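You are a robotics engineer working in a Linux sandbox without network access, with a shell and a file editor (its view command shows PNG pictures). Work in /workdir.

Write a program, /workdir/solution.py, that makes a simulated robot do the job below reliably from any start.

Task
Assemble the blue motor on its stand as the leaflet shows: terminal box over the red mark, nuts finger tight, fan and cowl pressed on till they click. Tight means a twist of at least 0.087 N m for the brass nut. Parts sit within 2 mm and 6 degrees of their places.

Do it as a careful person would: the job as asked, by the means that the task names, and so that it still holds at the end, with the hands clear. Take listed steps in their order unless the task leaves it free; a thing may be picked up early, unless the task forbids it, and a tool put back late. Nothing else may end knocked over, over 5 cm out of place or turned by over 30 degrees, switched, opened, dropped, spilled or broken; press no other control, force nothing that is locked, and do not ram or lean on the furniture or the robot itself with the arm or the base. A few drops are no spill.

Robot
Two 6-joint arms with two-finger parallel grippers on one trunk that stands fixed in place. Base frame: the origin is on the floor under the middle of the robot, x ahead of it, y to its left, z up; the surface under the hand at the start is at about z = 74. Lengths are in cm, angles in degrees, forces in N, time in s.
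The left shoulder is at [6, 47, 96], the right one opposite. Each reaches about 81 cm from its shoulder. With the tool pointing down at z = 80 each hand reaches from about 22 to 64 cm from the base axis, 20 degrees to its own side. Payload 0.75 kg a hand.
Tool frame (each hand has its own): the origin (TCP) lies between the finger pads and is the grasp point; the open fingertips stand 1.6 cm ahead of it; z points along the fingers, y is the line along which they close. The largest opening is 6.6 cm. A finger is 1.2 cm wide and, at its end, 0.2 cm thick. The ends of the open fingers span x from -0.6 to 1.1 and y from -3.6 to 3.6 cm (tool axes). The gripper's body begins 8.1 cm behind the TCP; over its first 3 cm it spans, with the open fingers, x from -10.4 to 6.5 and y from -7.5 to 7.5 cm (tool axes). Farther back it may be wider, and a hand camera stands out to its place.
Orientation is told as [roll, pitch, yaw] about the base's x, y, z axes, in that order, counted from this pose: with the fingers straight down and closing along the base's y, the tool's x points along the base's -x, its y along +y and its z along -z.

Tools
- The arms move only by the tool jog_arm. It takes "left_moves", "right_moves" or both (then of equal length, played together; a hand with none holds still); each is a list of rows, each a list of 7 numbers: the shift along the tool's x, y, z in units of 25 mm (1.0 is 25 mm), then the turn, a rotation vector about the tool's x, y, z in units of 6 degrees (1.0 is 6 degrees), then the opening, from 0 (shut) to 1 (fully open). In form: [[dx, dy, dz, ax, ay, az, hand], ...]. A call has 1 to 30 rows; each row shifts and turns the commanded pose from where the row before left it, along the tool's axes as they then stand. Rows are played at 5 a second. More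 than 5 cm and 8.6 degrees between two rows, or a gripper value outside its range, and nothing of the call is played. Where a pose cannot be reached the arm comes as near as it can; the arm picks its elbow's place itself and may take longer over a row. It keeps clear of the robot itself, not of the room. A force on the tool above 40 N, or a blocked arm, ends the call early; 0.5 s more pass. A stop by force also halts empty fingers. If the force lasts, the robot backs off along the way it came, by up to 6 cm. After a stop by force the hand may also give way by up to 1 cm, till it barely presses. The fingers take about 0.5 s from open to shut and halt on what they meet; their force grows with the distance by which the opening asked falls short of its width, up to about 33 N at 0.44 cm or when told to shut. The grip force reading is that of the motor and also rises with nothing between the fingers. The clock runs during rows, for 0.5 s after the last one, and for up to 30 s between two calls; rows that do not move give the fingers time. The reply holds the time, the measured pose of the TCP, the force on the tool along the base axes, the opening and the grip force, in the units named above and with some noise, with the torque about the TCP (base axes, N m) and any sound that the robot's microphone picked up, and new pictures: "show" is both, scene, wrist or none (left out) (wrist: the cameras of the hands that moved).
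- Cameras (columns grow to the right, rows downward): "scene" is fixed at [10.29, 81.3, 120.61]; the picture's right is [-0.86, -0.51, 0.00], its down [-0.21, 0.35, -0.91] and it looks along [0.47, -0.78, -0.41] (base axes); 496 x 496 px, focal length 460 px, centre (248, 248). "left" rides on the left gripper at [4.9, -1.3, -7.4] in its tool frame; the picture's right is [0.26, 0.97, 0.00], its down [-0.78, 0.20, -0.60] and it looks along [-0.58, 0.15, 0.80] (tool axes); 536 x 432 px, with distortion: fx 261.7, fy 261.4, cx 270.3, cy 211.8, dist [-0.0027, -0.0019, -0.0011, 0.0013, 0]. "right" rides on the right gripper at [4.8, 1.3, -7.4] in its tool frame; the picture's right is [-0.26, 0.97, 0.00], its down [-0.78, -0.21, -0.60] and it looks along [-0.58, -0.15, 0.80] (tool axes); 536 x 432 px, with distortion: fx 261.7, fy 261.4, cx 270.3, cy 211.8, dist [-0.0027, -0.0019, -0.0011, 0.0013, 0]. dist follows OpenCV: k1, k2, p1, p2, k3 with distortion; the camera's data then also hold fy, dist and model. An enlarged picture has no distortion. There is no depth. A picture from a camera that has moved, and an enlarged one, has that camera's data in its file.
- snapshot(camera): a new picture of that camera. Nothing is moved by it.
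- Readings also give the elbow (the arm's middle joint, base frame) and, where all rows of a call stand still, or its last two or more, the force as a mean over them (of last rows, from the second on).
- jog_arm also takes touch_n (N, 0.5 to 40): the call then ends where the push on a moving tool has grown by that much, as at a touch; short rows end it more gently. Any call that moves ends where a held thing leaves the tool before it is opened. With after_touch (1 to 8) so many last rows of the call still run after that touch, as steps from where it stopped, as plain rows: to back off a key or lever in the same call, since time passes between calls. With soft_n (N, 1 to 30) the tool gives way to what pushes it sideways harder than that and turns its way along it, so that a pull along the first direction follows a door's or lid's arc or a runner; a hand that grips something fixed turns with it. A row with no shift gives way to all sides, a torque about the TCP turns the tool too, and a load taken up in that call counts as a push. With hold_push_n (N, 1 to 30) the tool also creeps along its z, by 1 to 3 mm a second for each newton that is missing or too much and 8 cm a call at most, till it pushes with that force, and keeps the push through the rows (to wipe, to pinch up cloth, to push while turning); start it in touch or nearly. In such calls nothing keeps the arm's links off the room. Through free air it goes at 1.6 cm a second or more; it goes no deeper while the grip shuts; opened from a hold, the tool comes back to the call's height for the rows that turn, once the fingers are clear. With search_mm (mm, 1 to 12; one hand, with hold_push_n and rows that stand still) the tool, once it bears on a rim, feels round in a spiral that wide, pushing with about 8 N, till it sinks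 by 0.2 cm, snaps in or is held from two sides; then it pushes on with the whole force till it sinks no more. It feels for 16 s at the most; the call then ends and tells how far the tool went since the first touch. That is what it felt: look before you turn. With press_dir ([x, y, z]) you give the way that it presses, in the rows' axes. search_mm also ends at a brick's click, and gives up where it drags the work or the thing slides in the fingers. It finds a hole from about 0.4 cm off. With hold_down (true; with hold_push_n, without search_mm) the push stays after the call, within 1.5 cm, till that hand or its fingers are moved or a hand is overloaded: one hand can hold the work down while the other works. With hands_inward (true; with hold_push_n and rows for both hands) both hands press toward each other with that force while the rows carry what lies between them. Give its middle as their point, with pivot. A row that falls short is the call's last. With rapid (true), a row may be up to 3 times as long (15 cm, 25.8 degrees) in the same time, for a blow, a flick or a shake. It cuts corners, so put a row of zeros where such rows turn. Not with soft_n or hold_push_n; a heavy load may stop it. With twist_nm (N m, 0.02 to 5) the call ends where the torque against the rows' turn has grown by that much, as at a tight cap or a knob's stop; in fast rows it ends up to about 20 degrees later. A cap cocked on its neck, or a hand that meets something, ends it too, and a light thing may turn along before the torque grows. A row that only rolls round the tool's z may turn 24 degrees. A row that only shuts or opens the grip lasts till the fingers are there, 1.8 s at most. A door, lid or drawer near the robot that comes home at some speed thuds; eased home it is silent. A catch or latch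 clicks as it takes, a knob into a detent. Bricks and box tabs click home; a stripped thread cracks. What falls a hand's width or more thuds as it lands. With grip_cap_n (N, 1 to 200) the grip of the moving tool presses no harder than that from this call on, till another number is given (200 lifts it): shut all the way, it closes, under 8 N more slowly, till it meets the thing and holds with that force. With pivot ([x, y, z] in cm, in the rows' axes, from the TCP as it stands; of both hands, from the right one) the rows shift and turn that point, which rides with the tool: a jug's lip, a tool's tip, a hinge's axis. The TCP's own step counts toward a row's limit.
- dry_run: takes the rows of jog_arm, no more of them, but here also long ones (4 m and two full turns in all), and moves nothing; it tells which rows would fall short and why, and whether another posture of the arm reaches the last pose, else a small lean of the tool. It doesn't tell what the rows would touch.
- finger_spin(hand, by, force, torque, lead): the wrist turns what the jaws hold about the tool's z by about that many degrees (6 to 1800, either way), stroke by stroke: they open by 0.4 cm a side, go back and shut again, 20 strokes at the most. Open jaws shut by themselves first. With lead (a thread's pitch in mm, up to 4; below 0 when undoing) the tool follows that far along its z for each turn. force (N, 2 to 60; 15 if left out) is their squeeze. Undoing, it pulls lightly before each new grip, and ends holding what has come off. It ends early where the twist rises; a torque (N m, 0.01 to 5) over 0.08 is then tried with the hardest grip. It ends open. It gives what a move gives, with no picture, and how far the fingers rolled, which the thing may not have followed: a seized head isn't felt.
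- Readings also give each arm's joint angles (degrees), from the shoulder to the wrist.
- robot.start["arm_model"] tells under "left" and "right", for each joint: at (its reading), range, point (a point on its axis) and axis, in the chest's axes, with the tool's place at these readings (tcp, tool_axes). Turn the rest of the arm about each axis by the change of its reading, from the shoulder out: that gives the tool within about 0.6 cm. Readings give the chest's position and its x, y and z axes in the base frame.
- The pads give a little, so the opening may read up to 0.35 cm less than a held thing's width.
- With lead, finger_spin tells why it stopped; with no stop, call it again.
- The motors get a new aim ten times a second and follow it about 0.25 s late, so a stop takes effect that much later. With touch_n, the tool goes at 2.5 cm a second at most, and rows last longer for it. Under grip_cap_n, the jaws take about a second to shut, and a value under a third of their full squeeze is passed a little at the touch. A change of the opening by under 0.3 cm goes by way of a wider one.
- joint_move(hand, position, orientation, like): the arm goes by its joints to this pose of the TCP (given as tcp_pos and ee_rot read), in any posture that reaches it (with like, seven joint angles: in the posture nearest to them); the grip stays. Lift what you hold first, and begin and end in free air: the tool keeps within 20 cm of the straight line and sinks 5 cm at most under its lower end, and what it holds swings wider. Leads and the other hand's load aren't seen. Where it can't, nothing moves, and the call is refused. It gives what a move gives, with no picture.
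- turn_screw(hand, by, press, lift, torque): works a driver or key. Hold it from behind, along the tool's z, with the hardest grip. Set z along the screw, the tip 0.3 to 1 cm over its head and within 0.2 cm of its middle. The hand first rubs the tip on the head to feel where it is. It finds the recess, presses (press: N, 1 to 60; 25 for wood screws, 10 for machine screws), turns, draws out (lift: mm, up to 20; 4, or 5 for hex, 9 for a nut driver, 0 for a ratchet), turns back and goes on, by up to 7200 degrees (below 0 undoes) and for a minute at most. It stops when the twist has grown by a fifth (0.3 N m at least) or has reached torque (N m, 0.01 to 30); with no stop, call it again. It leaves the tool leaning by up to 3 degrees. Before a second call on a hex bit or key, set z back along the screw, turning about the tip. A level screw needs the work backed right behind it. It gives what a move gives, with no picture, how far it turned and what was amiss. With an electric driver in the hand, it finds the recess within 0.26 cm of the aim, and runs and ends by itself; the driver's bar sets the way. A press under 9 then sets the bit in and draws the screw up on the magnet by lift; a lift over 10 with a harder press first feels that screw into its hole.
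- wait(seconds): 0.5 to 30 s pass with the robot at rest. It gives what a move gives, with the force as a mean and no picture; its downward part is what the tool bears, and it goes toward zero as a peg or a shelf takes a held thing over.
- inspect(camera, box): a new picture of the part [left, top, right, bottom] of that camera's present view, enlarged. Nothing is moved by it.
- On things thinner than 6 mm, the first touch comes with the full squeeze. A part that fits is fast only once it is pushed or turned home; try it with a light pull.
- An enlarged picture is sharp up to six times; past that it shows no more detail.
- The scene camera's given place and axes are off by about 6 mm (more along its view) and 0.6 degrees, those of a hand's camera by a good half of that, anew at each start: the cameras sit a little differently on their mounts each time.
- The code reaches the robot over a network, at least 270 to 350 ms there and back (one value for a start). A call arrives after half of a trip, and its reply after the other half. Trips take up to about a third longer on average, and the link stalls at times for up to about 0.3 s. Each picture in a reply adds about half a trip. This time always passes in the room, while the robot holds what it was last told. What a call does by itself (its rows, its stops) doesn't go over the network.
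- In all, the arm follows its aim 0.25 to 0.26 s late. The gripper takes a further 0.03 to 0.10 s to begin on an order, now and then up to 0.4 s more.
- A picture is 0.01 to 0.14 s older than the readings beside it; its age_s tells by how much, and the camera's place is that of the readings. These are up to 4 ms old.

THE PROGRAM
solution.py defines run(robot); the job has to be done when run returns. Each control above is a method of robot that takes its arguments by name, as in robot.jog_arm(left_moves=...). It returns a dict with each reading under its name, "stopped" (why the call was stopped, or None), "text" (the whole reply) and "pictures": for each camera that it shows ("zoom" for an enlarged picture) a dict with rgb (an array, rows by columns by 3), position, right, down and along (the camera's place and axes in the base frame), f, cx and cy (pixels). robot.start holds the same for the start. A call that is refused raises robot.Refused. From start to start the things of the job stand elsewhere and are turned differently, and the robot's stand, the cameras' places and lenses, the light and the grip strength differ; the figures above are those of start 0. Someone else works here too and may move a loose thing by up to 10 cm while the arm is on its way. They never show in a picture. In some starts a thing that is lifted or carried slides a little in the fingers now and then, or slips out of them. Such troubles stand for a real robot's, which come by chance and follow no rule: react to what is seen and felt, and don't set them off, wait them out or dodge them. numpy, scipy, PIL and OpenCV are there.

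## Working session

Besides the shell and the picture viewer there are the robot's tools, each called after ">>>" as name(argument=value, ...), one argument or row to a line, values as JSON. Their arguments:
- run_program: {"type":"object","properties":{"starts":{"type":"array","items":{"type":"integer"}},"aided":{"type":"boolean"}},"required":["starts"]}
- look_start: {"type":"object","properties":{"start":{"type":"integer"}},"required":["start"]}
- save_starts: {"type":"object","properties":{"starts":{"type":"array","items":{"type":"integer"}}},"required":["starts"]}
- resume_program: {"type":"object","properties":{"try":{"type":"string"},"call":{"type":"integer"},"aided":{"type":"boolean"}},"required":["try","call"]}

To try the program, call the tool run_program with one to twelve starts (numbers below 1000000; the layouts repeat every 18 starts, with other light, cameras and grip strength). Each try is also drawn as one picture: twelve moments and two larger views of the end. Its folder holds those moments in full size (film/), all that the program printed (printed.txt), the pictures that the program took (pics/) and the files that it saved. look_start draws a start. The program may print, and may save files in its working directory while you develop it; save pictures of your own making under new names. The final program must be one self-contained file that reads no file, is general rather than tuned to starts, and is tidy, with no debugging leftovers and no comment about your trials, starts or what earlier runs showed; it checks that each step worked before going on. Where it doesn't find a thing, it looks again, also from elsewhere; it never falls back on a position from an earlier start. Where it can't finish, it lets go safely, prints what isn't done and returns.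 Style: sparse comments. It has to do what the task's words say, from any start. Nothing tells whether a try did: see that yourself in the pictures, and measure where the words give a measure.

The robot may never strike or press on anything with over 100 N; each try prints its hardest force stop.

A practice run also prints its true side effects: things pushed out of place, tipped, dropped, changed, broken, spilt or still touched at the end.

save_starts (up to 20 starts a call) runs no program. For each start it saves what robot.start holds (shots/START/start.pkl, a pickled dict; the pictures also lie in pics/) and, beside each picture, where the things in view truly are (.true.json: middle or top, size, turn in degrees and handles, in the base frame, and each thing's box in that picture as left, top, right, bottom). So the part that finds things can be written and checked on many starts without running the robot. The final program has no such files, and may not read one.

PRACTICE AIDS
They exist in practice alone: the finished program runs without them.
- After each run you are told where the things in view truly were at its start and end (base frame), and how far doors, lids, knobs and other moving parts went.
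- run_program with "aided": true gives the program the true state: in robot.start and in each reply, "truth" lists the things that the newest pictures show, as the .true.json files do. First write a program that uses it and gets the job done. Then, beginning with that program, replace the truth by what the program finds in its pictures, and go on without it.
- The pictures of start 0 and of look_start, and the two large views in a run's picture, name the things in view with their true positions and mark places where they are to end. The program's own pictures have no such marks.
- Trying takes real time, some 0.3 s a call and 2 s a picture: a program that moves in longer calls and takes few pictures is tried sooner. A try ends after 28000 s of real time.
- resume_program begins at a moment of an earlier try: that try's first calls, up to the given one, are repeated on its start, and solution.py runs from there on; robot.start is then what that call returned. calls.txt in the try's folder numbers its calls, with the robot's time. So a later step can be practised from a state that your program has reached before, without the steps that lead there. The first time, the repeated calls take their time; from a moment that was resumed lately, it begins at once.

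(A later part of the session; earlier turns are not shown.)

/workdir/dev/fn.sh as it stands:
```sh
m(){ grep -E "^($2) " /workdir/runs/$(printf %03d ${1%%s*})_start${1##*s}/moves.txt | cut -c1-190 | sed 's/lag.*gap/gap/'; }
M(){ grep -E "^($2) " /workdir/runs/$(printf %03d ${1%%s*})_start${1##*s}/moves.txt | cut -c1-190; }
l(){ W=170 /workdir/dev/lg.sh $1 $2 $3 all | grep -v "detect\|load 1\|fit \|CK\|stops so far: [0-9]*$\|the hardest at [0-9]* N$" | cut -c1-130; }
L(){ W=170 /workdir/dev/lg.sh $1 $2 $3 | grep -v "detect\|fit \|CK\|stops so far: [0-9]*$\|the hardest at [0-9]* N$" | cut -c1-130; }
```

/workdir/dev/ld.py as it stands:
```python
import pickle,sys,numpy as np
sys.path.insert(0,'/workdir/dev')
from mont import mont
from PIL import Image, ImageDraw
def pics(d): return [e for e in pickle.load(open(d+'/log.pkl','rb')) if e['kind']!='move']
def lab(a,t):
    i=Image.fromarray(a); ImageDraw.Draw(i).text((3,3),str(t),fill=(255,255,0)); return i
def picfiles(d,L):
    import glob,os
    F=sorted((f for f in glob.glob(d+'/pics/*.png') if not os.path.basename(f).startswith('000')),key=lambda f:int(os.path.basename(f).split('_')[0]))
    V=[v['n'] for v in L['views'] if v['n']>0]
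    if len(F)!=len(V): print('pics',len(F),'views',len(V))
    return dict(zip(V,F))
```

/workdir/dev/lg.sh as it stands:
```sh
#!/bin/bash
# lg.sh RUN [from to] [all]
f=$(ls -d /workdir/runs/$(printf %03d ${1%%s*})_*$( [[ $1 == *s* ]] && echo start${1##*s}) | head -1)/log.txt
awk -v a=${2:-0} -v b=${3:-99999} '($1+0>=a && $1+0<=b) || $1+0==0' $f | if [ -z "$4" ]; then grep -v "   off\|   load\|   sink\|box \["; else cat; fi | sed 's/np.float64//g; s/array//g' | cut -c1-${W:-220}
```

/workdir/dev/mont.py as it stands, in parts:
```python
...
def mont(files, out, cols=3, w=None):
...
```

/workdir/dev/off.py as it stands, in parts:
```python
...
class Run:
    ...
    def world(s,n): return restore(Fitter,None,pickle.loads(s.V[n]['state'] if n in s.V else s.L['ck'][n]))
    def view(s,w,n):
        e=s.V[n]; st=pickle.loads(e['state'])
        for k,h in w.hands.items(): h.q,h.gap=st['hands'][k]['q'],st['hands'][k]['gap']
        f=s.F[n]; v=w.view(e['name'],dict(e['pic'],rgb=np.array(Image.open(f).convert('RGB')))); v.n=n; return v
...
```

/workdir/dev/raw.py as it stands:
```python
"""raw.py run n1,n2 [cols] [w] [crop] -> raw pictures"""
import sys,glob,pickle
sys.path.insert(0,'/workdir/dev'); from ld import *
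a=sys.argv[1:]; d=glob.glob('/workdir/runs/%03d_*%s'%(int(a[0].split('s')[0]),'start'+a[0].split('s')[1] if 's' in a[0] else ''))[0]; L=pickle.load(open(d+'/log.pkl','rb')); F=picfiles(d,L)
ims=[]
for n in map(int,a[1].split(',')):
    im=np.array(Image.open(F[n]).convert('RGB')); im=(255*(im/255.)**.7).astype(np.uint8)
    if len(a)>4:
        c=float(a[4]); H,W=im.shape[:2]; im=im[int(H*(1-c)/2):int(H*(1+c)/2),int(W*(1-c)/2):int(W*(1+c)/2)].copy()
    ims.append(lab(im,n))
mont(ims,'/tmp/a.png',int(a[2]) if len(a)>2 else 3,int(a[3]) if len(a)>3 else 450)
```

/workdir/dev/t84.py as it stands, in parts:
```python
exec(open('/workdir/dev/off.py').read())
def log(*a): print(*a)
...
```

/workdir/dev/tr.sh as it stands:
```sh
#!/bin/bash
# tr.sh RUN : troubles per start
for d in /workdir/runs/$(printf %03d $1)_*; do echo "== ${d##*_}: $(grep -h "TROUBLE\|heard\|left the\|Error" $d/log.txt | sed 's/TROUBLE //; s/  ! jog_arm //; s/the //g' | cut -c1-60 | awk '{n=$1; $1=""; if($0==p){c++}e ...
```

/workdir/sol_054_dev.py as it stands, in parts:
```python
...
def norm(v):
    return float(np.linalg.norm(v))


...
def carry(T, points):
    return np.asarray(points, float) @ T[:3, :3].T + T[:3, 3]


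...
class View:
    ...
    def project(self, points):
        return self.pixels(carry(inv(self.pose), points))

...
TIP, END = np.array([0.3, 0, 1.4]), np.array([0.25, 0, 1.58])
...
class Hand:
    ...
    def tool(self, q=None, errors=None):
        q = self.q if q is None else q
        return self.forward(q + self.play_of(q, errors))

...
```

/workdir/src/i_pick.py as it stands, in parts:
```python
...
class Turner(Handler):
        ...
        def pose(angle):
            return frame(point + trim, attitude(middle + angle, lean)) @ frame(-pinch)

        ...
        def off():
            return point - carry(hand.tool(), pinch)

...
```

>>> run_program(
  starts=[216,234,199,201,203,205,207,208,209,211,213,214],
)

```text
start 216: the program ran to its end; ended at 982 s after 516 calls; force stops 0; side effects: none; picture: runs/057_start216/film.png
truly, at the start (base frame, cm): rotor middle [72.8, 35.4, 76.0], turned 0.0 degrees; spacer ring middle [52.2, 39.9, 75.9], turned -94.0 degrees; ball bearing middle [51.4, 33.9, 75.4], turned -94.0 degrees; ball bearing middle [50.9, 27.9, 75.4], turned -94.0 degrees; stator middle [64.6, -4.9, 77.3], turned 96.0 degrees; end shield middle [61.3, -21.4, 75.1], turned -104.0 degrees; run capacitor middle [48.5, 17.4, 76.6], turned 70.0 degrees; tie rod washer middle [56.1, 40.8, 76.0], turned -94.0 degrees; tie rod washer middle [55.7, 36.0, 76.0], turned -94.0 degrees; tie rod washer middle [55.4, 31.2, 76.0], turned -94.0 degrees; tie rod washer middle [55.0, 26.4, 76.0], turned -94.0 degrees; cooling fan middle [74.3, 40.4, 75.0], turned -65.0 degrees; fan cowl middle [48.4, -18.2, 76.1], turned -112.0 degrees; brass nut middle [48.2, 39.7, 75.5], turned -107.0 degrees; brass nut middle [46.3, 25.4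, 75.5], turned 108.0 degrees; brass nut middle [47.1, 33.3, 75.5], turned 111.0 degrees
truly, at the end (base frame, cm): rotor middle [59.6, 7.9, 81.5], turned 6.0 degrees; stator middle [58.7, 6.4, 81.4], turned -90.0 degrees; end shield middle [59.6, 7.9, 85.4], turned -90.0 degrees; run capacitor middle [48.5, 17.4, 76.6], turned 70.0 degrees; tie rod washer middle [56.0, 40.8, 76.0], turned -94.0 degrees; tie rod washer middle [63.4, 4.0, 85.9], turned 179.0 degrees; cooling fan middle [74.3, 40.4, 75.0], turned -65.0 degrees; fan cowl middle [48.4, -18.2, 76.1], turned -112.0 degrees; brass nut middle [48.1, 39.7, 75.5], turned -108.0 degrees; brass nut middle [46.2, 25.4, 75.5], turned 108.0 degrees; brass nut middle [47.0, 33.4, 75.5], turned 110.0 degrees; brass nut middle [46.7, 30.0, 75.5], turned -94.0 degrees; new brush unit middle [46.5, -48.8, 75.6], turned -82.0 degrees; new brush unit middle [46.5, -53.2, 75.6], turned -90.0 degrees; spares tray middle [46.6, -51.0, 74.4], turned -86.0 degrees; peg board middle [51.4, 33.9, 75.2], turned -94.0 degrees
Stopped: the washer sits badly in the fingers. Not done: washer, washer, washer, nut, nut, nut, nut, fan, cowl, capacitor

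start 234: the program ran to its end; ended at 3346 s after 1755 calls; force stops 0; side effects: none; picture: runs/057_start234/film.png
truly, at the start (base frame, cm): rotor middle [72.8, 35.4, 76.0], turned 0.0 degrees; spacer ring middle [52.2, 39.9, 75.9], turned -94.0 degrees; ball bearing middle [51.4, 33.9, 75.4], turned -94.0 degrees; ball bearing middle [50.9, 28.0, 75.4], turned -94.0 degrees; stator middle [64.6, -4.9, 77.3], turned 96.0 degrees; end shield middle [61.3, -21.4, 75.1], turned -104.0 degrees; run capacitor middle [48.5, 17.4, 76.6], turned 70.0 degrees; tie rod washer middle [56.1, 40.8, 76.0], turned -94.0 degrees; tie rod washer middle [55.7, 36.0, 76.0], turned -94.0 degrees; tie rod washer middle [55.4, 31.2, 76.0], turned -94.0 degrees; cooling fan middle [74.3, 40.5, 75.0], turned -65.0 degrees; fan cowl middle [48.4, -18.2, 76.1], turned -112.0 degrees; brass nut middle [48.2, 39.7, 75.5], turned -107.0 degrees; brass nut middle [46.3, 25.4, 75.5], turned 108.0 degrees; brass nut middle [47.1, 33.3, 75.5], turned 111.0 degrees; brass nut middle [46.9, 30.0, 75.5], turned -94.0 degrees
truly, at the end (base frame, cm): ball bearing middle [59.7, 7.9, 78.9], turned -138.0 degrees; stator middle [58.7, 6.5, 81.4], turned -90.0 degrees; end shield middle [59.7, 8.0, 85.4], turned -90.0 degrees; run capacitor middle [59.6, 2.1, 82.2], turned 93.0 degrees; tie rod washer middle [55.9, 4.2, 85.4], turned -121.0 degrees; tie rod washer middle [62.6, 1.3, 77.5], turned 71.0 degrees; tie rod washer middle [55.9, 11.6, 85.4], turned -97.0 degrees; fan cowl middle [59.7, 8.0, 87.4], turned -80.0 degrees; brass nut middle [63.3, 11.7, 86.0], turned -143.0 degrees; brass nut middle [56.0, 4.3, 86.0], turned 87.0 degrees; brass nut middle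 [55.9, 11.7, 86.0], turned 83.0 degrees; brass nut middle [63.4, 4.3, 85.8], turned 101.0 degrees; new brush unit middle [46.5, -48.8, 75.6], turned -82.0 degrees; new brush unit middle [46.5, -53.2, 75.6], turned -90.0 degrees; spares tray middle [46.6, -51.0, 74.4], turned -86.0 degrees; peg board middle [51.5, 33.9, 75.2], turned -94.0 degrees
Not surely in place: washer.

start 199: the program ran to its end; ended at 1933 s after 1019 calls; force stops 0; side effects: none; picture: runs/057_start199/film.png
truly, at the start (base frame, cm): rotor middle [56.7, 37.6, 76.0], turned -174.0 degrees; spacer ring middle [32.7, 34.1, 75.9], turned -88.0 degrees; ball bearing middle [32.6, 28.1, 75.4], turned -88.0 degrees; ball bearing middle [32.8, 22.1, 75.4], turned -88.0 degrees; stator middle [56.3, -22.5, 77.3], turned -91.0 degrees; end shield middle [40.0, -12.8, 75.1], turned 5.0 degrees; run capacitor middle [32.2, 2.2, 76.6], turned 110.0 degrees; tie rod washer middle [36.5, 35.5, 76.0], turned -88.0 degrees; tie rod washer middle [36.7, 30.7, 76.0], turned -88.0 degrees; tie rod washer middle [36.9, 25.9, 76.0], turned -88.0 degrees; tie rod washer middle [37.1, 21.1, 76.0], turned -88.0 degrees; cooling fan middle [45.2, 35.8, 75.0], turned -70.0 degrees; fan cowl middle [35.9, -28.2, 76.1], turned -7.0 degrees; brass nut middle [28.5, 34.2, 75.5], turned 42.0 degrees; brass nut middle [28.7, 30.4, 75.5], turned -71.0 degrees; brass nut middle [28.9, 25.6, 75.5], turned -54.0 degrees
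truly, at the end (base frame, cm): rotor middle [44.6, 3.0, 81.5], turned 151.0 degrees; stator middle [43.8, 1.5, 81.4], turned -90.0 degrees; end shield middle [44.6, 3.0, 85.4], turned 0.0 degrees; run capacitor middle [44.6, -2.8, 82.2], turned 154.0 degrees; cooling fan middle [44.6, 3.0, 87.6], turned -102.0 degrees; fan cowl middle [44.6, 3.0, 87.4], turned 37.0 degrees; brass nut middle [48.3, 6.6, 86.0], turned -27.0 degrees; brass nut middle [40.9, 6.7, 86.0], turned -78.0 degrees; brass nut middle [40.9, -0.7, 86.0], turned 2.0 degrees; new brush unit middle [31.5, -53.8, 75.6], turned -82.0 degrees; peg board middle [32.8, 28.1, 75.2], turned -88.0 degrees; spares tray middle [31.6, -56.0, 74.4], turned -86.0 degrees; new brush unit middle [31.5, -58.2, 75.6], turned -90.0 degrees; rotor block middle [56.0, 21.8, 76.6], turned -91.0 degrees
The motor is assembled.

start 201: the program ran to its end; ended at 2096 s after 1179 calls; force stops 0; side effects: none; picture: runs/057_start201/film.png
truly, at the start (base frame, cm): rotor middle [48.0, 6.9, 80.7], turned -170.0 degrees; spacer ring middle [36.7, 29.0, 75.9], turned -101.0 degrees; ball bearing middle [35.2, 23.2, 75.4], turned -101.0 degrees; ball bearing middle [34.0, 17.3, 75.4], turned -101.0 degrees; stator middle [51.8, -25.9, 77.3], turned -133.0 degrees; end shield middle [36.1, -20.0, 75.1], turned -99.0 degrees; run capacitor middle [31.4, -4.7, 76.6], turned 168.0 degrees; tie rod washer middle [40.7, 29.5, 76.0], turned -101.0 degrees; tie rod washer middle [39.7, 24.8, 76.0], turned -101.0 degrees; tie rod washer middle [38.8, 20.0, 76.0], turned -101.0 degrees; tie rod washer middle [37.9, 15.3, 76.0], turned -101.0 degrees; cooling fan middle [49.5, 26.7, 75.0], turned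 -112.0 degrees; fan cowl middle [36.1, -32.8, 76.1], turned -168.0 degrees; brass nut middle [32.8, 31.0, 75.5], turned -101.0 degrees; brass nut middle [31.9, 26.3, 75.5], turned -84.0 degrees; brass nut middle [33.7, 14.0, 75.5], turned -92.0 degrees
truly, at the end (base frame, cm): rotor middle [44.6, -2.0, 81.5], turned -172.0 degrees; spacer ring middle [44.6, -2.1, 78.3], turned -151.0 degrees; ball bearing middle [44.6, -2.0, 84.9], turned -150.0 degrees; ball bearing middle [44.6, -2.1, 78.9], turned -131.0 degrees; stator middle [43.7, -3.4, 81.4], turned -91.0 degrees; end shield middle [44.6, -2.0, 85.4], turned -91.0 degrees; run capacitor middle [44.5, -7.8, 82.2], turned -162.0 degrees; tie rod washer middle [40.9, 1.7, 85.4], turned -87.0 degrees; tie rod washer middle [40.8, -5.7, 85.4], turned -132.0 degrees; tie rod washer middle [48.2, -5.8, 85.4], turned -28.0 degrees; tie rod washer middle [48.3, 1.7, 85.4], turned -109.0 degrees; cooling fan middle [44.6, -2.0, 87.6], turned -127.0 degrees; fan cowl middle [44.6, -2.0, 87.4], turned -149.0 degrees; brass nut middle [48.3, -5.8, 86.0], turned -164.0 degrees; brass nut middle [40.9, 1.7, 86.0], turned -75.0 degrees; brass nut middle [40.9, -5.7, 86.0], turned -100.0 degrees
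The motor is assembled.

start 203: the program ran to its end; ended at 2149 s after 1174 calls; force stops 0; side effects: none; picture: runs/057_start203/film.png
truly, at the start (base frame, cm): rotor middle [61.3, 13.1, 80.7], turned 38.0 degrees; spacer ring middle [35.7, 32.0, 75.9], turned -79.0 degrees; ball bearing middle [36.4, 26.0, 75.4], turned -79.0 degrees; ball bearing middle [37.6, 20.1, 75.4], turned -79.0 degrees; stator middle [55.7, -8.8, 77.3], turned -154.0 degrees; end shield middle [55.4, -30.7, 75.1], turned 119.0 degrees; run capacitor middle [29.6, -7.2, 76.6], turned 4.0 degrees; tie rod washer middle [39.1, 33.9, 76.0], turned -79.0 degrees; tie rod washer middle [40.1, 29.2, 76.0], turned -79.0 degrees; tie rod washer middle [41.0, 24.5, 76.0], turned -79.0 degrees; tie rod washer middle [42.0, 19.8, 76.0], turned -79.0 degrees; cooling fan middle [54.1, 41.9, 75.0], turned -91.0 degrees; fan cowl middle [36.4, -22.3, 76.1], turned 93.0 degrees; brass nut middle [31.3, 32.3, 75.5], turned -79.0 degrees; brass nut middle [32.2, 27.6, 75.5], turned -62.0 degrees; brass nut middle [33.2, 22.9, 75.5], turned -45.0 degrees
truly, at the end (base frame, cm): ball bearing middle [49.6, 8.1, 78.9], turned -89.0 degrees; ball bearing middle [49.6, 8.1, 84.9], turned -86.0 degrees; stator middle [48.7, 6.6, 81.4], turned -90.0 degrees; end shield middle [49.6, 8.1, 85.4], turned 180.0 degrees; run capacitor middle [49.5, 2.3, 82.2], turned 4.0 degrees; tie rod washer middle [45.9, 4.4, 85.4], turned -122.0 degrees; tie rod washer middle [53.4, 11.7, 85.4], turned -91.0 degrees; tie rod washer middle [45.9, 11.8, 85.4], turned -101.0 degrees; tie rod washer middle [53.3, 4.2, 85.4], turned -87.0 degrees; fan cowl middle [49.6, 8.1, 87.4], turned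 130.0 degrees; brass nut middle [53.3, 4.3, 86.0], turned 25.0 degrees; brass nut middle [53.3, 11.7, 86.0], turned -19.0 degrees; brass nut middle [45.9, 11.7, 86.0], turned -82.0 degrees; brass nut middle [45.9, 4.3, 86.0], turned -8.0 degrees; new brush unit middle [36.5, -48.8, 75.6], turned -82.0 degrees; new brush unit middle [36.5, -53.2, 75.6], turned -90.0 degrees
The motor is assembled.

start 205: the program ran to its end; ended at 2053 s after 1127 calls; force stops 0; side effects: none; picture: runs/057_start205/film.png
truly, at the start (base frame, cm): rotor middle [58.3, 12.1, 80.7], turned 136.0 degrees; spacer ring middle [37.8, 36.2, 75.9], turned -92.0 degrees; ball bearing middle [37.2, 30.2, 75.4], turned -92.0 degrees; ball bearing middle [36.9, 24.2, 75.4], turned -92.0 degrees; stator middle [48.4, -12.2, 77.3], turned -169.0 degrees; end shield middle [33.1, -8.7, 75.1], turned 7.0 degrees; run capacitor middle [31.0, 10.3, 76.6], turned 88.0 degrees; tie rod washer middle [41.7, 37.2, 76.0], turned -92.0 degrees; tie rod washer middle [41.5, 32.4, 76.0], turned -92.0 degrees; tie rod washer middle [41.3, 27.6, 76.0], turned -92.0 degrees; tie rod washer middle [41.1, 22.8, 76.0], turned -92.0 degrees; cooling fan middle [53.4, 37.5, 75.0], turned -94.0 degrees; fan cowl middle [40.7, -28.7, 76.1], turned 179.0 degrees; brass nut middle [33.7, 37.5, 75.5], turned -92.0 degrees; brass nut middle [34.1, 34.1, 75.5], turned -62.0 degrees; brass nut middle [33.3, 27.9, 75.5], turned -58.0 degrees
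truly, at the end (base frame, cm): rotor middle [49.6, 8.0, 81.5], turned 122.0 degrees; stator middle [48.7, 6.6, 81.4], turned -91.0 degrees; end shield middle [49.6, 8.1, 85.4], turned -1.0 degrees; run capacitor middle [49.5, 2.2, 82.2], turned 92.0 degrees; tie rod washer middle [45.9, 4.3, 85.4], turned -112.0 degrees; tie rod washer middle [53.2, 4.3, 85.4], turned -158.0 degrees; tie rod washer middle [45.9, 11.7, 85.4], turned -112.0 degrees; tie rod washer middle [53.4, 11.6, 85.4], turned -116.0 degrees; fan cowl middle [49.6, 8.1, 87.4], turned -139.0 degrees; brass nut middle [53.3, 11.7, 86.0], turned -111.0 degrees; brass nut middle [53.3, 4.3, 86.0], turned 21.0 degrees; brass nut middle [45.9, 11.7, 86.0], turned -87.0 degrees; brass nut middle [45.9, 4.3, 86.0], turned 19.0 degrees; new brush unit middle [36.5, -48.8, 75.6], turned -82.0 degrees; new brush unit middle [36.5, -53.2, 75.6], turned -90.0 degrees; spares tray middle [36.6, -51.0, 74.4], turned -86.0 degrees
The motor is assembled.

start 207: the program ran to its end; ended at 2056 s after 1106 calls; force stops 0; side effects: none; picture: runs/057_start207/film.png
truly, at the start (base frame, cm): rotor middle [53.3, -3.0, 80.7], turned 71.0 degrees; spacer ring middle [31.4, 33.9, 75.9], turned -85.0 degrees; ball bearing middle [31.5, 27.9, 75.4], turned -85.0 degrees; ball bearing middle [32.0, 21.9, 75.4], turned -85.0 degrees; stator middle [46.0, -21.3, 77.3], turned -143.0 degrees; end shield middle [29.2, -5.6, 75.1], turned 35.0 degrees; run capacitor middle [34.7, 4.1, 76.6], turned -177.0 degrees; tie rod washer middle [35.0, 35.4, 76.0], turned -85.0 degrees; tie rod washer middle [35.5, 30.6, 76.0], turned -85.0 degrees; tie rod washer middle [35.9, 25.9, 76.0], turned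 -85.0 degrees; tie rod washer middle [36.3, 21.1, 76.0], turned -85.0 degrees; cooling fan middle [44.1, 29.0, 75.0], turned -79.0 degrees; fan cowl middle [29.1, -22.0, 76.1], turned -159.0 degrees; brass nut middle [27.1, 34.7, 75.5], turned -85.0 degrees; brass nut middle [27.1, 30.7, 75.5], turned -124.0 degrees; brass nut middle [27.9, 25.2, 75.5], turned -51.0 degrees
truly, at the end (base frame, cm): rotor middle [44.6, 2.9, 81.5], turned 79.0 degrees; spacer ring middle [44.5, 2.9, 78.3], turned -95.0 degrees; ball bearing middle [44.6, 2.9, 78.9], turned -90.0 degrees; ball bearing middle [44.6, 2.9, 84.9], turned -90.0 degrees; stator middle [43.7, 1.4, 81.4], turned -90.0 degrees; end shield middle [44.5, 2.9, 85.4], turned 90.0 degrees; run capacitor middle [44.6, -2.9, 82.2], turned -118.0 degrees; tie rod washer middle [40.8, -0.8, 85.4], turned -115.0 degrees; tie rod washer middle [48.3, 6.6, 85.4], turned -116.0 degrees; tie rod washer middle [40.8, 6.6, 85.4], turned -107.0 degrees; tie rod washer middle [48.2, -0.8, 85.4], turned -150.0 degrees; cooling fan middle [44.6, 2.9, 87.6], turned -95.0 degrees; fan cowl middle [44.5, 2.9, 87.4], turned -132.0 degrees; brass nut middle [40.9, 6.6, 86.0], turned -72.0 degrees; brass nut middle [48.3, -0.8, 86.0], turned -166.0 degrees; brass nut middle [48.3, 6.6, 86.0], turned -9.0 degrees
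The motor is assembled.

start 208: the program ran to its end; ended at 2099 s after 1142 calls; force stops 0; side effects: none; picture: runs/057_start208/film.png
truly, at the start (base frame, cm): rotor middle [55.7, -1.6, 80.7], turned 167.0 degrees; spacer ring middle [34.5, 23.4, 75.9], turned -83.0 degrees; ball bearing middle [34.8, 17.4, 75.4], turned -83.0 degrees; ball bearing middle [35.5, 11.4, 75.4], turned -83.0 degrees; stator middle [51.2, -32.4, 77.3], turned -44.0 degrees; end shield middle [33.1, -25.7, 75.1], turned 139.0 degrees; run capacitor middle [26.2, -0.3, 76.6], turned -66.0 degrees; tie rod washer middle [38.2, 25.0, 76.0], turned -83.0 degrees; tie rod washer middle [38.7, 20.3, 76.0], turned -83.0 degrees; tie rod washer middle [39.3, 15.5, 76.0], turned -83.0 degrees; tie rod washer middle [39.9, 10.7, 76.0], turned -83.0 degrees; cooling fan middle [50.4, 23.0, 75.0], turned -59.0 degrees; fan cowl middle [33.5, -43.4, 76.1], turned -47.0 degrees; brass nut middle [30.2, 24.1, 75.5], turned -83.0 degrees; brass nut middle [30.8, 19.3, 75.5], turned -66.0 degrees; brass nut middle [31.3, 14.6, 75.5], turned -49.0 degrees
truly, at the end (base frame, cm): rotor middle [44.6, -6.9, 81.5], turned -162.0 degrees; spacer ring middle [44.6, -7.0, 78.3], turned -167.0 degrees; ball bearing middle [44.6, -6.9, 84.9], turned 179.0 degrees; ball bearing middle [44.6, -7.0, 78.9], turned -90.0 degrees; stator middle [43.7, -8.4, 81.4], turned -91.0 degrees; end shield middle [44.6, -7.0, 85.4], turned 179.0 degrees; run capacitor middle [44.5, -12.7, 82.2], turned -41.0 degrees; tie rod washer middle [40.8, -10.6, 85.4], turned -70.0 degrees; tie rod washer middle [40.9, -3.2, 85.4], turned -85.0 degrees; tie rod washer middle [48.2, -10.7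, 85.4], turned -79.0 degrees; tie rod washer middle [48.3, -3.3, 85.4], turned -115.0 degrees; cooling fan middle [44.6, -6.9, 87.6], turned -115.0 degrees; fan cowl middle [44.6, -7.0, 87.4], turned -16.0 degrees; brass nut middle [48.3, -10.7, 86.0], turned -100.0 degrees; brass nut middle [48.3, -3.3, 86.0], turned -98.0 degrees; brass nut middle [40.9, -3.3, 86.0], turned -57.0 degrees
The motor is assembled.

start 209: the program ran to its end; ended at 2796 s after 1520 calls; force stops 0; side effects: none; picture: runs/057_start209/film.png
truly, at the start (base frame, cm): rotor middle [52.2, 33.8, 80.7], turned -65.0 degrees; spacer ring middle [40.5, 41.8, 75.9], turned -106.0 degrees; ball bearing middle [38.4, 36.2, 75.4], turned -106.0 degrees; ball bearing middle [36.8, 30.4, 75.4], turned -106.0 degrees; stator middle [56.9, 1.2, 77.3], turned 175.0 degrees; end shield middle [36.4, 0.0, 75.1], turned -41.0 degrees; run capacitor middle [45.3, -16.6, 76.6], turned -115.0 degrees; tie rod washer middle [44.5, 41.9, 76.0], turned -106.0 degrees; tie rod washer middle [43.2, 37.3, 76.0], turned -106.0 degrees; tie rod washer middle [41.8, 32.7, 76.0], turned -106.0 degrees; tie rod washer middle [40.4, 28.1, 76.0], turned -106.0 degrees; cooling fan middle [65.3, 43.3, 75.0], turned -92.0 degrees; fan cowl middle [54.6, -16.1, 76.1], turned -11.0 degrees; brass nut middle [36.8, 44.2, 75.5], turned -106.0 degrees; brass nut middle [35.5, 39.6, 75.5], turned -89.0 degrees; brass nut middle [34.1, 35.0, 75.5], turned -72.0 degrees
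truly, at the end (base frame, cm): stator middle [48.7, 11.6, 81.8], turned -90.0 degrees; end shield middle [49.5, 13.0, 85.8], turned 0.0 degrees; run capacitor middle [45.3, -16.6, 76.6], turned -115.0 degrees; tie rod washer middle [45.9, 16.7, 85.8], turned -24.0 degrees; tie rod washer middle [53.2, 16.7, 86.0], turned -168.0 degrees; cooling fan middle [65.3, 43.3, 75.0], turned -92.0 degrees; fan cowl middle [54.6, -16.1, 76.1], turned -11.0 degrees; brass nut middle [53.3, 16.7, 86.6], turned 134.0 degrees; brass nut middle [45.9, 16.7, 86.4], turned -145.0 degrees; brass nut middle [34.0, 34.9, 75.5], turned -73.0 degrees; brass nut middle [45.8, 9.3, 86.3], turned -142.0 degrees; new brush unit middle [36.5, -43.8, 75.6], turned -82.0 degrees; new brush unit middle [36.5, -48.2, 75.6], turned -90.0 degrees; peg board middle [38.6, 36.1, 75.2], turned -107.0 degrees; spares tray middle [36.6, -46.0, 74.4], turned -86.0 degrees; rotor block middle [58.6, 28.0, 76.6], turned -90.0 degrees
Stopped: a nut is not tight. Not done: nut, nut, fan, cowl, capacitor

start 211: the program ran to its end; ended at 2065 s after 1090 calls; force stops 0; side effects: none; picture: runs/057_start211/film.png
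truly, at the start (base frame, cm): rotor middle [69.0, 36.4, 80.7], turned 142.0 degrees; spacer ring middle [40.1, 37.7, 75.9], turned -92.0 degrees; ball bearing middle [39.5, 31.7, 75.4], turned -92.0 degrees; ball bearing middle [39.3, 25.7, 75.4], turned -92.0 degrees; stator middle [56.8, -6.3, 77.3], turned -106.0 degrees; end shield middle [41.0, -4.6, 75.1], turned -132.0 degrees; run capacitor middle [42.1, 16.7, 76.6], turned -143.0 degrees; tie rod washer middle [43.9, 38.7, 76.0], turned -92.0 degrees; tie rod washer middle [43.8, 33.9, 76.0], turned -92.0 degrees; tie rod washer middle [43.6, 29.1, 76.0], turned -92.0 degrees; tie rod washer middle [43.4, 24.4, 76.0], turned -92.0 degrees; cooling fan middle [65.3, 45.9, 75.0], turned -67.0 degrees; fan cowl middle [44.0, -22.9, 76.1], turned -26.0 degrees; brass nut middle [35.6, 37.5, 75.5], turned 104.0 degrees; brass nut middle [35.8, 34.2, 75.5], turned -75.0 degrees; brass nut middle [35.6, 29.4, 75.5], turned -58.0 degrees
truly, at the end (base frame, cm): rotor middle [54.6, 13.1, 81.5], turned 123.0 degrees; ball bearing middle [54.6, 13.0, 78.9], turned -64.0 degrees; ball bearing middle [54.6, 13.1, 84.9], turned -92.0 degrees; stator middle [53.7, 11.6, 81.4], turned -91.0 degrees; end shield middle [54.6, 13.1, 85.4], turned -90.0 degrees; run capacitor middle [54.5, 7.2, 82.2], turned -142.0 degrees; tie rod washer middle [50.9, 9.4, 85.4], turned -126.0 degrees; tie rod washer middle [50.9, 16.8, 85.4], turned -96.0 degrees; tie rod washer middle [58.3, 9.4, 85.4], turned -61.0 degrees; tie rod washer middle [58.3, 16.7, 85.4], turned -116.0 degrees; cooling fan middle [54.6, 13.1, 87.6], turned -97.0 degrees; fan cowl middle [54.6, 13.1, 87.4], turned 40.0 degrees; brass nut middle [50.9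, 16.7, 86.0], turned 125.0 degrees; brass nut middle [58.3, 9.3, 86.0], turned 31.0 degrees; brass nut middle [58.3, 16.7, 86.0], turned -16.0 degrees; brass nut middle [50.9, 9.3, 86.0], turned -55.0 degrees
The motor is assembled.

start 213: the program ran to its end; ended at 1126 s after 720 calls; force stops 0; side effects: none; picture: runs/057_start213/film.png
truly, at the start (base frame, cm): rotor middle [50.1, 19.3, 80.7], turned -18.0 degrees; spacer ring middle [35.2, 35.3, 75.9], turned -85.0 degrees; ball bearing middle [35.3, 29.3, 75.4], turned -85.0 degrees; ball bearing middle [35.8, 23.3, 75.4], turned -85.0 degrees; stator middle [58.0, -21.5, 77.3], turned -79.0 degrees; end shield middle [41.9, -6.6, 75.1], turned 62.0 degrees; run capacitor middle [35.1, 15.4, 76.6], turned -52.0 degrees; tie rod washer middle [38.9, 36.8, 76.0], turned -85.0 degrees; tie rod washer middle [39.3, 32.0, 76.0], turned -85.0 degrees; tie rod washer middle [39.7, 27.3, 76.0], turned -85.0 degrees; tie rod washer middle [40.0, 22.5, 76.0], turned -85.0 degrees; cooling fan middle [58.8, 36.0, 75.0], turned -92.0 degrees; fan cowl middle [42.1, -25.8, 76.1], turned -97.0 degrees; brass nut middle [30.9, 36.2, 75.5], turned -85.0 degrees; brass nut middle [30.4, 32.2, 75.5], turned 47.0 degrees; brass nut middle [31.7, 26.6, 75.5], turned -51.0 degrees
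truly, at the end (base frame, cm): rotor middle [49.7, 7.9, 81.5], turned -32.0 degrees; ball bearing middle [49.7, 7.9, 84.9], turned -99.0 degrees; ball bearing middle [49.6, 7.9, 78.9], turned -89.0 degrees; stator middle [48.9, 6.5, 81.4], turned -89.0 degrees; end shield middle [49.7, 8.0, 85.4], turned 90.0 degrees; run capacitor middle [35.1, 15.4, 76.6], turned -52.0 degrees; tie rod washer middle [36.0, 37.4, 75.6], turned 166.0 degrees; tie rod washer middle [53.3, 11.7, 85.4], turned -114.0 degrees; tie rod washer middle [46.0, 11.6, 85.4], turned -112.0 degrees; cooling fan middle [58.8, 36.0, 75.0], turned -92.0 degrees; fan cowl middle [42.1, -25.8, 76.1], turned -97.0 degrees; brass nut middle [31.2, 36.5, 75.5], turned -85.0 degrees; brass nut middle [30.7, 32.6, 75.5], turned 48.0 degrees; brass nut middle [32.0, 27.0, 75.5], turned -51.0 degrees; brass nut middle [32.4, 22.2, 75.5], turned -35.0 degrees; new brush unit middle [36.5, -48.8, 75.6], turned -82.0 degrees
Stopped: the washer was not found. Not done: washer, nut, nut, nut, nut, fan, cowl, capacitor

start 214: the program ran to its end; ended at 2086 s after 1178 calls; force stops 0; side effects: none; picture: runs/057_start214/film.png
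truly, at the start (base frame, cm): rotor middle [59.6, 27.1, 81.4], turned -93.0 degrees; spacer ring middle [38.3, 35.2, 75.9], turned -69.0 degrees; ball bearing middle [40.1, 29.5, 75.4], turned -69.0 degrees; ball bearing middle [42.3, 23.9, 75.4], turned -69.0 degrees; stator middle [55.7, -12.1, 77.3], turned -168.0 degrees; end shield middle [38.7, -5.4, 75.1], turned -122.0 degrees; run capacitor middle [35.4, 10.1, 76.6], turned 170.0 degrees; tie rod washer middle [41.4, 37.7, 76.0], turned -69.0 degrees; tie rod washer middle [43.2, 33.2, 76.0], turned -69.0 degrees; tie rod washer middle [44.9, 28.7, 76.0], turned -69.0 degrees; tie rod washer middle [46.7, 24.3, 76.0], turned -69.0 degrees; cooling fan middle [57.8, 40.5, 75.0], turned -96.0 degrees; fan cowl middle [37.4, -18.7, 76.1], turned 88.0 degrees; brass nut middle [34.0, 34.8, 75.5], turned -69.0 degrees; brass nut middle [35.7, 30.3, 75.5], turned -52.0 degrees; brass nut middle [37.5, 25.8, 75.5], turned -35.0 degrees
truly, at the end (base frame, cm): rotor middle [49.6, 8.1, 81.5], turned -126.0 degrees; ball bearing middle [49.6, 8.1, 84.9], turned -90.0 degrees; ball bearing middle [49.6, 8.1, 78.9], turned -91.0 degrees; stator middle [48.7, 6.6, 81.4], turned -90.0 degrees; end shield middle [49.6, 8.1, 85.4], turned -90.0 degrees; run capacitor middle [49.5, 2.2, 82.2], turned 170.0 degrees; tie rod washer middle [45.8, 4.4, 85.4], turned -99.0 degrees; tie rod washer middle [53.3, 4.3, 85.4], turned -159.0 degrees; tie rod washer middle [45.9, 11.8, 85.4], turned -86.0 degrees; tie rod washer middle [53.3, 11.7, 85.4], turned -76.0 degrees; fan cowl middle [49.6, 8.1, 87.4], turned 119.0 degrees; brass nut middle [53.3, 4.3, 86.0], turned 10.0 degrees; brass nut middle [53.3, 11.7, 86.0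], turned -29.0 degrees; brass nut middle [45.9, 11.7, 86.0], turned -68.0 degrees; brass nut middle [45.9, 4.3, 86.0], turned -3.0 degrees; new brush unit middle [36.5, -48.8, 75.6], turned -82.0 degrees
The motor is assembled.
```

```bash
cd /workdir; dev/tr.sh 57 | cut -c1-400; . dev/fn.sh; echo; L 57s216 380 520 | grep -v "   load" | cut -c1-90 | head -70
```

```text
== start199:  | 926 heard: snap(x2)
== start201:  | 417 washer is no longer where it was(x6) | 1109 heard: snap(x2)
== start203:  | 212 stator has swung in fingers | 1086 heard: snap(x2)
== start205:  | 246 stator is no longer where it was | 1037 heard: snap(x2)
== start207:  | 1010 heard: snap(x2)
== start208:  | 184 stator has been moved | 203 stator has swung in fingers | 490 washer sits badly in fingers | 1072 heard: snap(x2)
== start209:  | 87 stopped in row 19 (left hand): held thing left tool; comm | 88 spacer ring has slipped | 127 spacer ring was not found | 204 stopped in row 7 (left hand): held thing left tool; comm | 205 bearing has slipped | 644 end shield does not go on | 703 stopped in row 10 (left hand): held thing left tool; com | 704 end shield has slipped | 751 end shield was not found | 1128 stopped in 
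== start211:  | 1003 heard: snap(x2)
== start213:  | 489 stopped in row 4 (left hand): held thing left tool; comm | 490 washer has slipped | 493 heard: thud | 609 washer was not found(x2)
== start214:  | 961 a nut is not tight(x3) | 1088 heard: snap(x2)
== start216:  | 138 rotor has been moved | 253 stator is no longer where it was | 359 stopped in row 1 (right hand): held thing left tool; com | 360 end shield has slipped | 493 washer sits badly in fingers | 493 there is no room for washer(x2) | 495 washer sits badly in fingers | 496 there is no room for washer | 498 washer sits badly in fingers | 499 there is no room for washer | 501 washer sits
== start234:  | 134 rotor has been moved | 461 stopped in row 3 (left hand): held thing left tool; comm | 462 washer has slipped(x2) | 534 washer sits badly in fingers | 883 nut is no longer where it was | 1592 stopped in row 3 (left hand): held thing left tool; com | 1630 heard: snap(x2)

390 down [-0.03  0.   -0.01] 0.00
394 SITS end shield 0 0.60 0.98 0.71
395 plan washer 8.49 left 30.00 [-3.68 -3.68  7.18]
405 gap 1.29 for 1.36
407 taken [ 0.04  0.02  0.    0.72 -1.49 -0.66] [ 5.7 -2.5 -5.9]
407 bring 4.15 120
415    thread [ 0.02 -0.03  1.13] 0.17 0.87 2.60
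417    thread [ 0.05 -0.04  1.1 ] 0.16 0.87 2.70
419    thread [-0.02  0.    0.68] 0.48 0.90 2.50
421    thread [-0.01 -0.    0.64] 2.51 0.89 1.80
423    thread [ 0.06 -0.02  0.58] 3.72 0.89 3.40
425    thread [ 0.1  -0.01  0.44] 5.88 0.88 3.60
428 SITS washer 0 0.86 0.39 0.08
429 plan washer 10.64 left 40.00 [-3.68  3.68  7.18]
440 gap 1.33 for 1.36
442 taken [-0.15  0.02 -0.3  -0.36 -0.9   0.34] [ 9.4 -6.  -4.6]
442 bring 5.77 60
452    thread [ 0.03 -0.02  1.14] 1.00 0.75 1.80
454    thread [ 0.02 -0.06  0.93] 0.88 0.84 0.80
456    thread [-0.02 -0.02  0.68] 0.94 0.84 -0.20
458    thread [ 0.02 -0.06  0.62] 4.76 0.86 2.50
460    thread [ 0.06 -0.08  0.61] 5.94 0.87 1.90
462    thread [ 0.09 -0.08  0.57] 8.46 0.78 3.40
464    thread [ 0.1  -0.08  0.57] 9.33 0.80 3.50
466    thread [ 0.12 -0.09  0.59] 10.20 0.82 5.80
468    thread [ 0.12 -0.08  0.6 ] 10.49 0.81 2.69
470    thread [ 0.11 -0.07  0.58] 10.70 0.82 1.20
472    thread [ 0.11 -0.06  0.57] 10.62 0.82 2.30
474    thread [ 0.11 -0.05  0.56] 10.78 0.82 4.30
476    thread [ 0.08 -0.04  0.57] 11.52 0.82 4.80
478    thread [ 0.17 -0.07  0.54] 12.30 0.81 2.40
480    thread [ 0.15 -0.06  0.54] 12.48 0.85 3.25
482    thread [ 0.14 -0.04  0.54] 12.59 0.85 4.50
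484    thread [ 0.13 -0.04  0.53] 12.45 0.81 4.40
486    thread [ 0.13 -0.03  0.53] 12.61 0.86 4.00
488    thread [ 0.1  -0.02  0.52] 12.49 0.80 6.10
490    thread [ 0.11 -0.01  0.52] 12.69 0.86 6.20
493 bring inf None
493 TROUBLE the washer sits badly in the fingers
493 TROUBLE there is no room for the washer
493 TROUBLE there is no room for the washer
493 bring 5.74 60
495 bring inf None
495 TROUBLE the washer sits badly in the fingers
496 TROUBLE there is no room for the washer
496 bring 5.73 60
498 bring inf None
498 TROUBLE the washer sits badly in the fingers
499 TROUBLE there is no room for the washer
499 bring 5.73 60
501 bring inf None
501 TROUBLE the washer sits badly in the fingers
502 TROUBLE there is no room for the washer
502 bring 5.73 60
504 bring inf None
504 TROUBLE the washer sits badly in the fingers
516 END real 1032 cpu 106 clock 981.80
```

```bash
cd /workdir; . dev/fn.sh; M 57s216 "45[3-9]|46[0-9]|48[5-9]|49[0-2]" | cut -c1-175; python dev/raw.py 57s216 454,456,458,466,490,493 3 400 0.45; cp /tmp/a.png /tmp/b.png;  L 57s234 440 640 | grep -v "   load" | cut -c1-90 | head -70
```

```text
453 l rows 3 tcp [62.91  4.57 87.33] lag [ 0.08 -1.01  0.03 -0.18 -0.35  0.07] q [38. 59. 37. -5. 46. 10.] gap 1.33 F [ 4. -4.  1.] M [0.08 0.15 0.04] 
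455 l rows 3 tcp [62.85  4.59 87.07] lag [ 0.01 -1.14  0.04 -0.15 -0.39 -0.01] q [38. 59. 37. -5. 46. 10.] gap 1.33 F [-4.  4. -0.] M [ 0.   -0.02 -0.02] 
457 l rows 3 tcp [62.87  4.58 87.  ] lag [-0.05 -1.05  0.02 -0.09 -0.32 -0.09] q [38. 59. 38. -5. 45. 10.] gap 1.33 F [ 4. -2.  2.] M [0.09 0.15 0.02] 
459 l rows 3 tcp [62.88  4.57 87.  ] lag [-0.08 -1.06  0.28 -0.08 -0.54 -0.1 ] q [38. 59. 38. -5. 45. 10.] gap 1.33 F [ 5. -4.  2.] M [0.06 0.17 0.02] 
461 l rows 3 tcp [62.91  4.55 86.93] lag [-0.09 -1.16  0.39 -0.07 -0.36 -0.04] q [38. 59. 38. -5. 45. 10.] gap 1.29 F [ 9. -6.  3.] M [ 0.11  0.18 -0.01] 
463 l rows 3 tcp [62.91  4.55 86.93] lag [-0.11 -1.26  0.65 -0.07 -0.51 -0.04] q [38. 59. 38. -5. 45. 10.] gap 1.29 F [ 7. -6.  4.] M [0.08 0.12 0.03] 
465 l rows 3 tcp [62.91  4.56 86.92] lag [-0.12 -1.1   0.26 -0.    0.   -0.1 ] q [38. 59. 39. -5. 44. 10.] gap 1.29 F [12. -9.  6.] M [0.07 0.13 0.03] 
467 l rows 3 tcp [62.9   4.56 86.93] lag [-0.14 -1.35  0.34  0.03  0.18 -0.15] q [38. 59. 39. -5. 44. 10.] gap 1.29 F [10. -8.  3.] M [-0.09 -0.08 -0.02] 
469 l rows 3 tcp [62.88  4.59 86.94] lag [-0.14 -1.4   0.57 -0.05 -0.09 -0.01] q [38. 59. 39. -5. 44. 10.] gap 1.29 F [ 4. -4.  1.] M [-0.08 -0.18 -0.03] 
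485 l rows 3 tcp [62.78  4.66 86.92] lag [-0.12 -1.17  0.66  0.   -0.1   0.07] q [38. 58. 41. -6. 43. 10.] gap 1.29 F [11. -8.  4.] M [ 0.02  0.08 -0.01] 
487 l rows 3 tcp [62.78  4.67 86.9 ] lag [-0.09 -1.11  0.69  0.   -0.11  0.11] q [38. 58. 41. -6. 42. 10.] gap 1.29 F [11. -8.  6.] M [0.13 0.15 0.03] 
489 l rows 3 tcp [62.78  4.66 86.9 ] lag [-0.08 -0.99  0.75 -0.   -0.21  0.12] q [38. 57. 41. -6. 42. 10.] gap 1.29 F [10. -8.  6.] M [0.1  0.15 0.01] 
491 l rows 3 tcp [62.79  4.65 86.91] lag [-0.07 -0.87  0.81 -0.02 -0.27  0.16] q [38. 57. 41. -6. 42. 10.] gap 1.29 F [ 9. -7.  8.] M [0.1  0.17 0.02] 
440    thread [-0.06 -0.02  0.69] 0.45 0.90 -1.46
442    thread [ 0.09 -0.08  0.56] 11.16 0.85 1.20
444    thread [ 0.15 -0.08  0.54] 11.99 0.90 -0.60
446    thread [ 0.16 -0.01  0.57] 11.78 0.89 -1.37
448    thread [0.15 0.02 0.59] 11.68 0.88 -1.45
450    thread [0.12 0.04 0.55] 14.40 0.94 0.80
452    thread [-0.03  0.11  0.55] 30.43 0.82 1.10
454    thread [-0.08  0.06  0.58] 30.96 0.83 -0.12
456    thread [ 0.1  -0.17  0.85] 31.96 0.90 0.26
458    thread [ 0.1  -0.19  0.83] 31.98 0.90 1.30
460    thread [ 0.18 -0.24  0.72] 17.52 0.78 2.80
461   ! jog_arm stopped in row 3 (left hand): the held thing left the tool; the commanded 
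462 TROUBLE the washer has slipped
462 bring 7.63 135
464 TROUBLE the washer has slipped
466 plan washer 11.18 left 40.00 [-3.68  3.68  7.18]
482 gap 1.23 for 1.36
484 taken [ 0.05  0.02 -0.13 -0.06 -0.86 -0.37] [13.5  0.6 -3.8]
484 bring 5.72 270
493    thread [0.01 0.03 0.73] 0.83 0.89 2.40
495    thread [ 0.03 -0.05  0.75] 0.66 0.90 2.40
497    thread [ 0.04 -0.04  0.74] 0.74 0.88 2.40
499    thread [ 0.16 -0.07  0.66] 0.95 0.89 3.40
501    thread [ 0.18 -0.05  0.61] 12.94 0.87 1.54
503    thread [0.15 0.   0.61] 14.21 0.89 0.35
505    thread [0.11 0.02 0.64] 14.80 0.89 1.30
507    thread [0.12 0.02 0.6 ] 20.25 0.87 3.10
509    thread [0.11 0.03 0.61] 21.29 0.88 2.30
511    thread [0.13 0.01 0.6 ] 21.54 0.89 2.40
513    thread [ 0.16 -0.04  0.61] 21.86 0.90 2.90
515    thread [ 0.22 -0.07  0.53] 22.03 0.93 5.30
517    thread [ 0.22 -0.07  0.53] 22.08 0.92 5.60
519    thread [ 0.24 -0.08  0.53] 22.32 0.89 7.10
521    thread [ 0.22 -0.08  0.55] 22.35 0.91 3.14
523    thread [ 0.21 -0.07  0.55] 22.29 0.89 4.60
525    thread [ 0.21 -0.07  0.55] 22.43 0.87 5.40
527    thread [ 0.19 -0.02  0.53] 22.62 0.89 4.40
529    thread [ 0.21 -0.01  0.52] 22.75 0.88 6.00
531    thread [ 0.21 -0.02  0.51] 22.74 0.89 6.10
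534 bring inf None
534 TROUBLE the washer sits badly in the fingers
535 SITS washer 0 0.52 0.41 0.79
539 SITS washer 0 0.26 0.39 0.91
565 bring 7.33 345
574 plan washer 3.19 left 12.00 [ 3.68 -3.68  7.18]
583 gap 1.23 for 1.36
585 taken [ 0.    0.02 -0.04 -0.2  -0.85 -0.19] [ 1.7 -0.3 -4.2]
585 bring 2.17 180
598    thread [0.01 0.04 1.07] 1.04 0.79 1.00
600    thread [ 0.01 -0.03  1.04] 2.03 0.75 0.50
602    thread [-0.05  0.01  0.83] 1.50 0.85 1.00
604    thread [ 0.03 -0.03  0.84] 1.53 0.77 0.90
606    thread [ 0.   -0.02  0.66] 1.27 0.86 2.20
608    thread [ 0.04 -0.02  0.61] 1.22 0.85 1.70
610    thread [0.03 0.03 0.39] 1.28 0.80 1.70
613 SITS washer 0 0.85 0.64 0.04
614 plan washer 9.08 left 25.00 [3.68 3.68 7.18]
625 gap 1.22 for 1.36
627 taken [ 0.04 -0.01 -0.13 -0.48  1.16  0.04] [ 5.4 -6.9 -4.3]
627 bring 3.58 180Traceback (most recent call last):
  File "/workdir/dev/raw.py", line 7, in <module>
    im=np.array(Image.open(F[n]).convert('RGB')); im=(255*(im/255.)**.7).astype(np.uint8)
                           ~^^^
KeyError: 493
```

View /tmp/b.png

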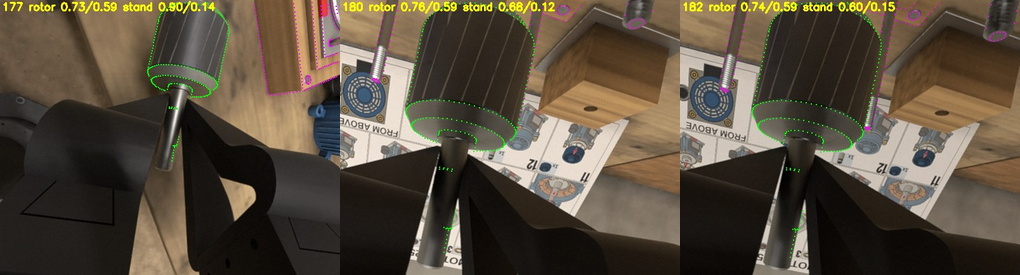

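```bash
cd /workdir; cat > dev/wz.py <<'E'
"""wz.py run:n,n run:n,n -> crops round the held load, upright"""
exec(open('/workdir/dev/off.py').read())
ims=[]
for a in sys.argv[1:]:
    r,ns=a.split(':'); R=Run('%03d_start%s'%(int(r.split('s')[0]),r.split('s')[1]))
    for n in map(int,ns.split(',')):
        if n not in R.V: continue
        w=R.world(n); v=R.view(w,n); h=w.hands[v.name]; p=carry(h.tool(),END)
        c=v.project(p); rr=1.7*v.f/norm(v.pose[:3,3]-p)
        im=cv2.resize(cv2.getRectSubPix(v.rgb,(int(2*rr),int(2*rr)),tuple(map(float,c))),(230,230),interpolation=cv2.INTER_CUBIC)[::-1,::-1]
        im=(255*(im/255.)**.75).astype(np.uint8).copy()
        cv2.putText(im,'%s %d'%(r,n),(2,12),0,.42,(255,255,0),1); ims.append(Image.fromarray(im))
mont(ims,'/tmp/a.png',6,230)
E
python dev/wz.py 57s216:452,454,456,458,466,490 57s234:440,442,450,452,456,460,493,499,501,507,515,531
```

```text
(no output)
```

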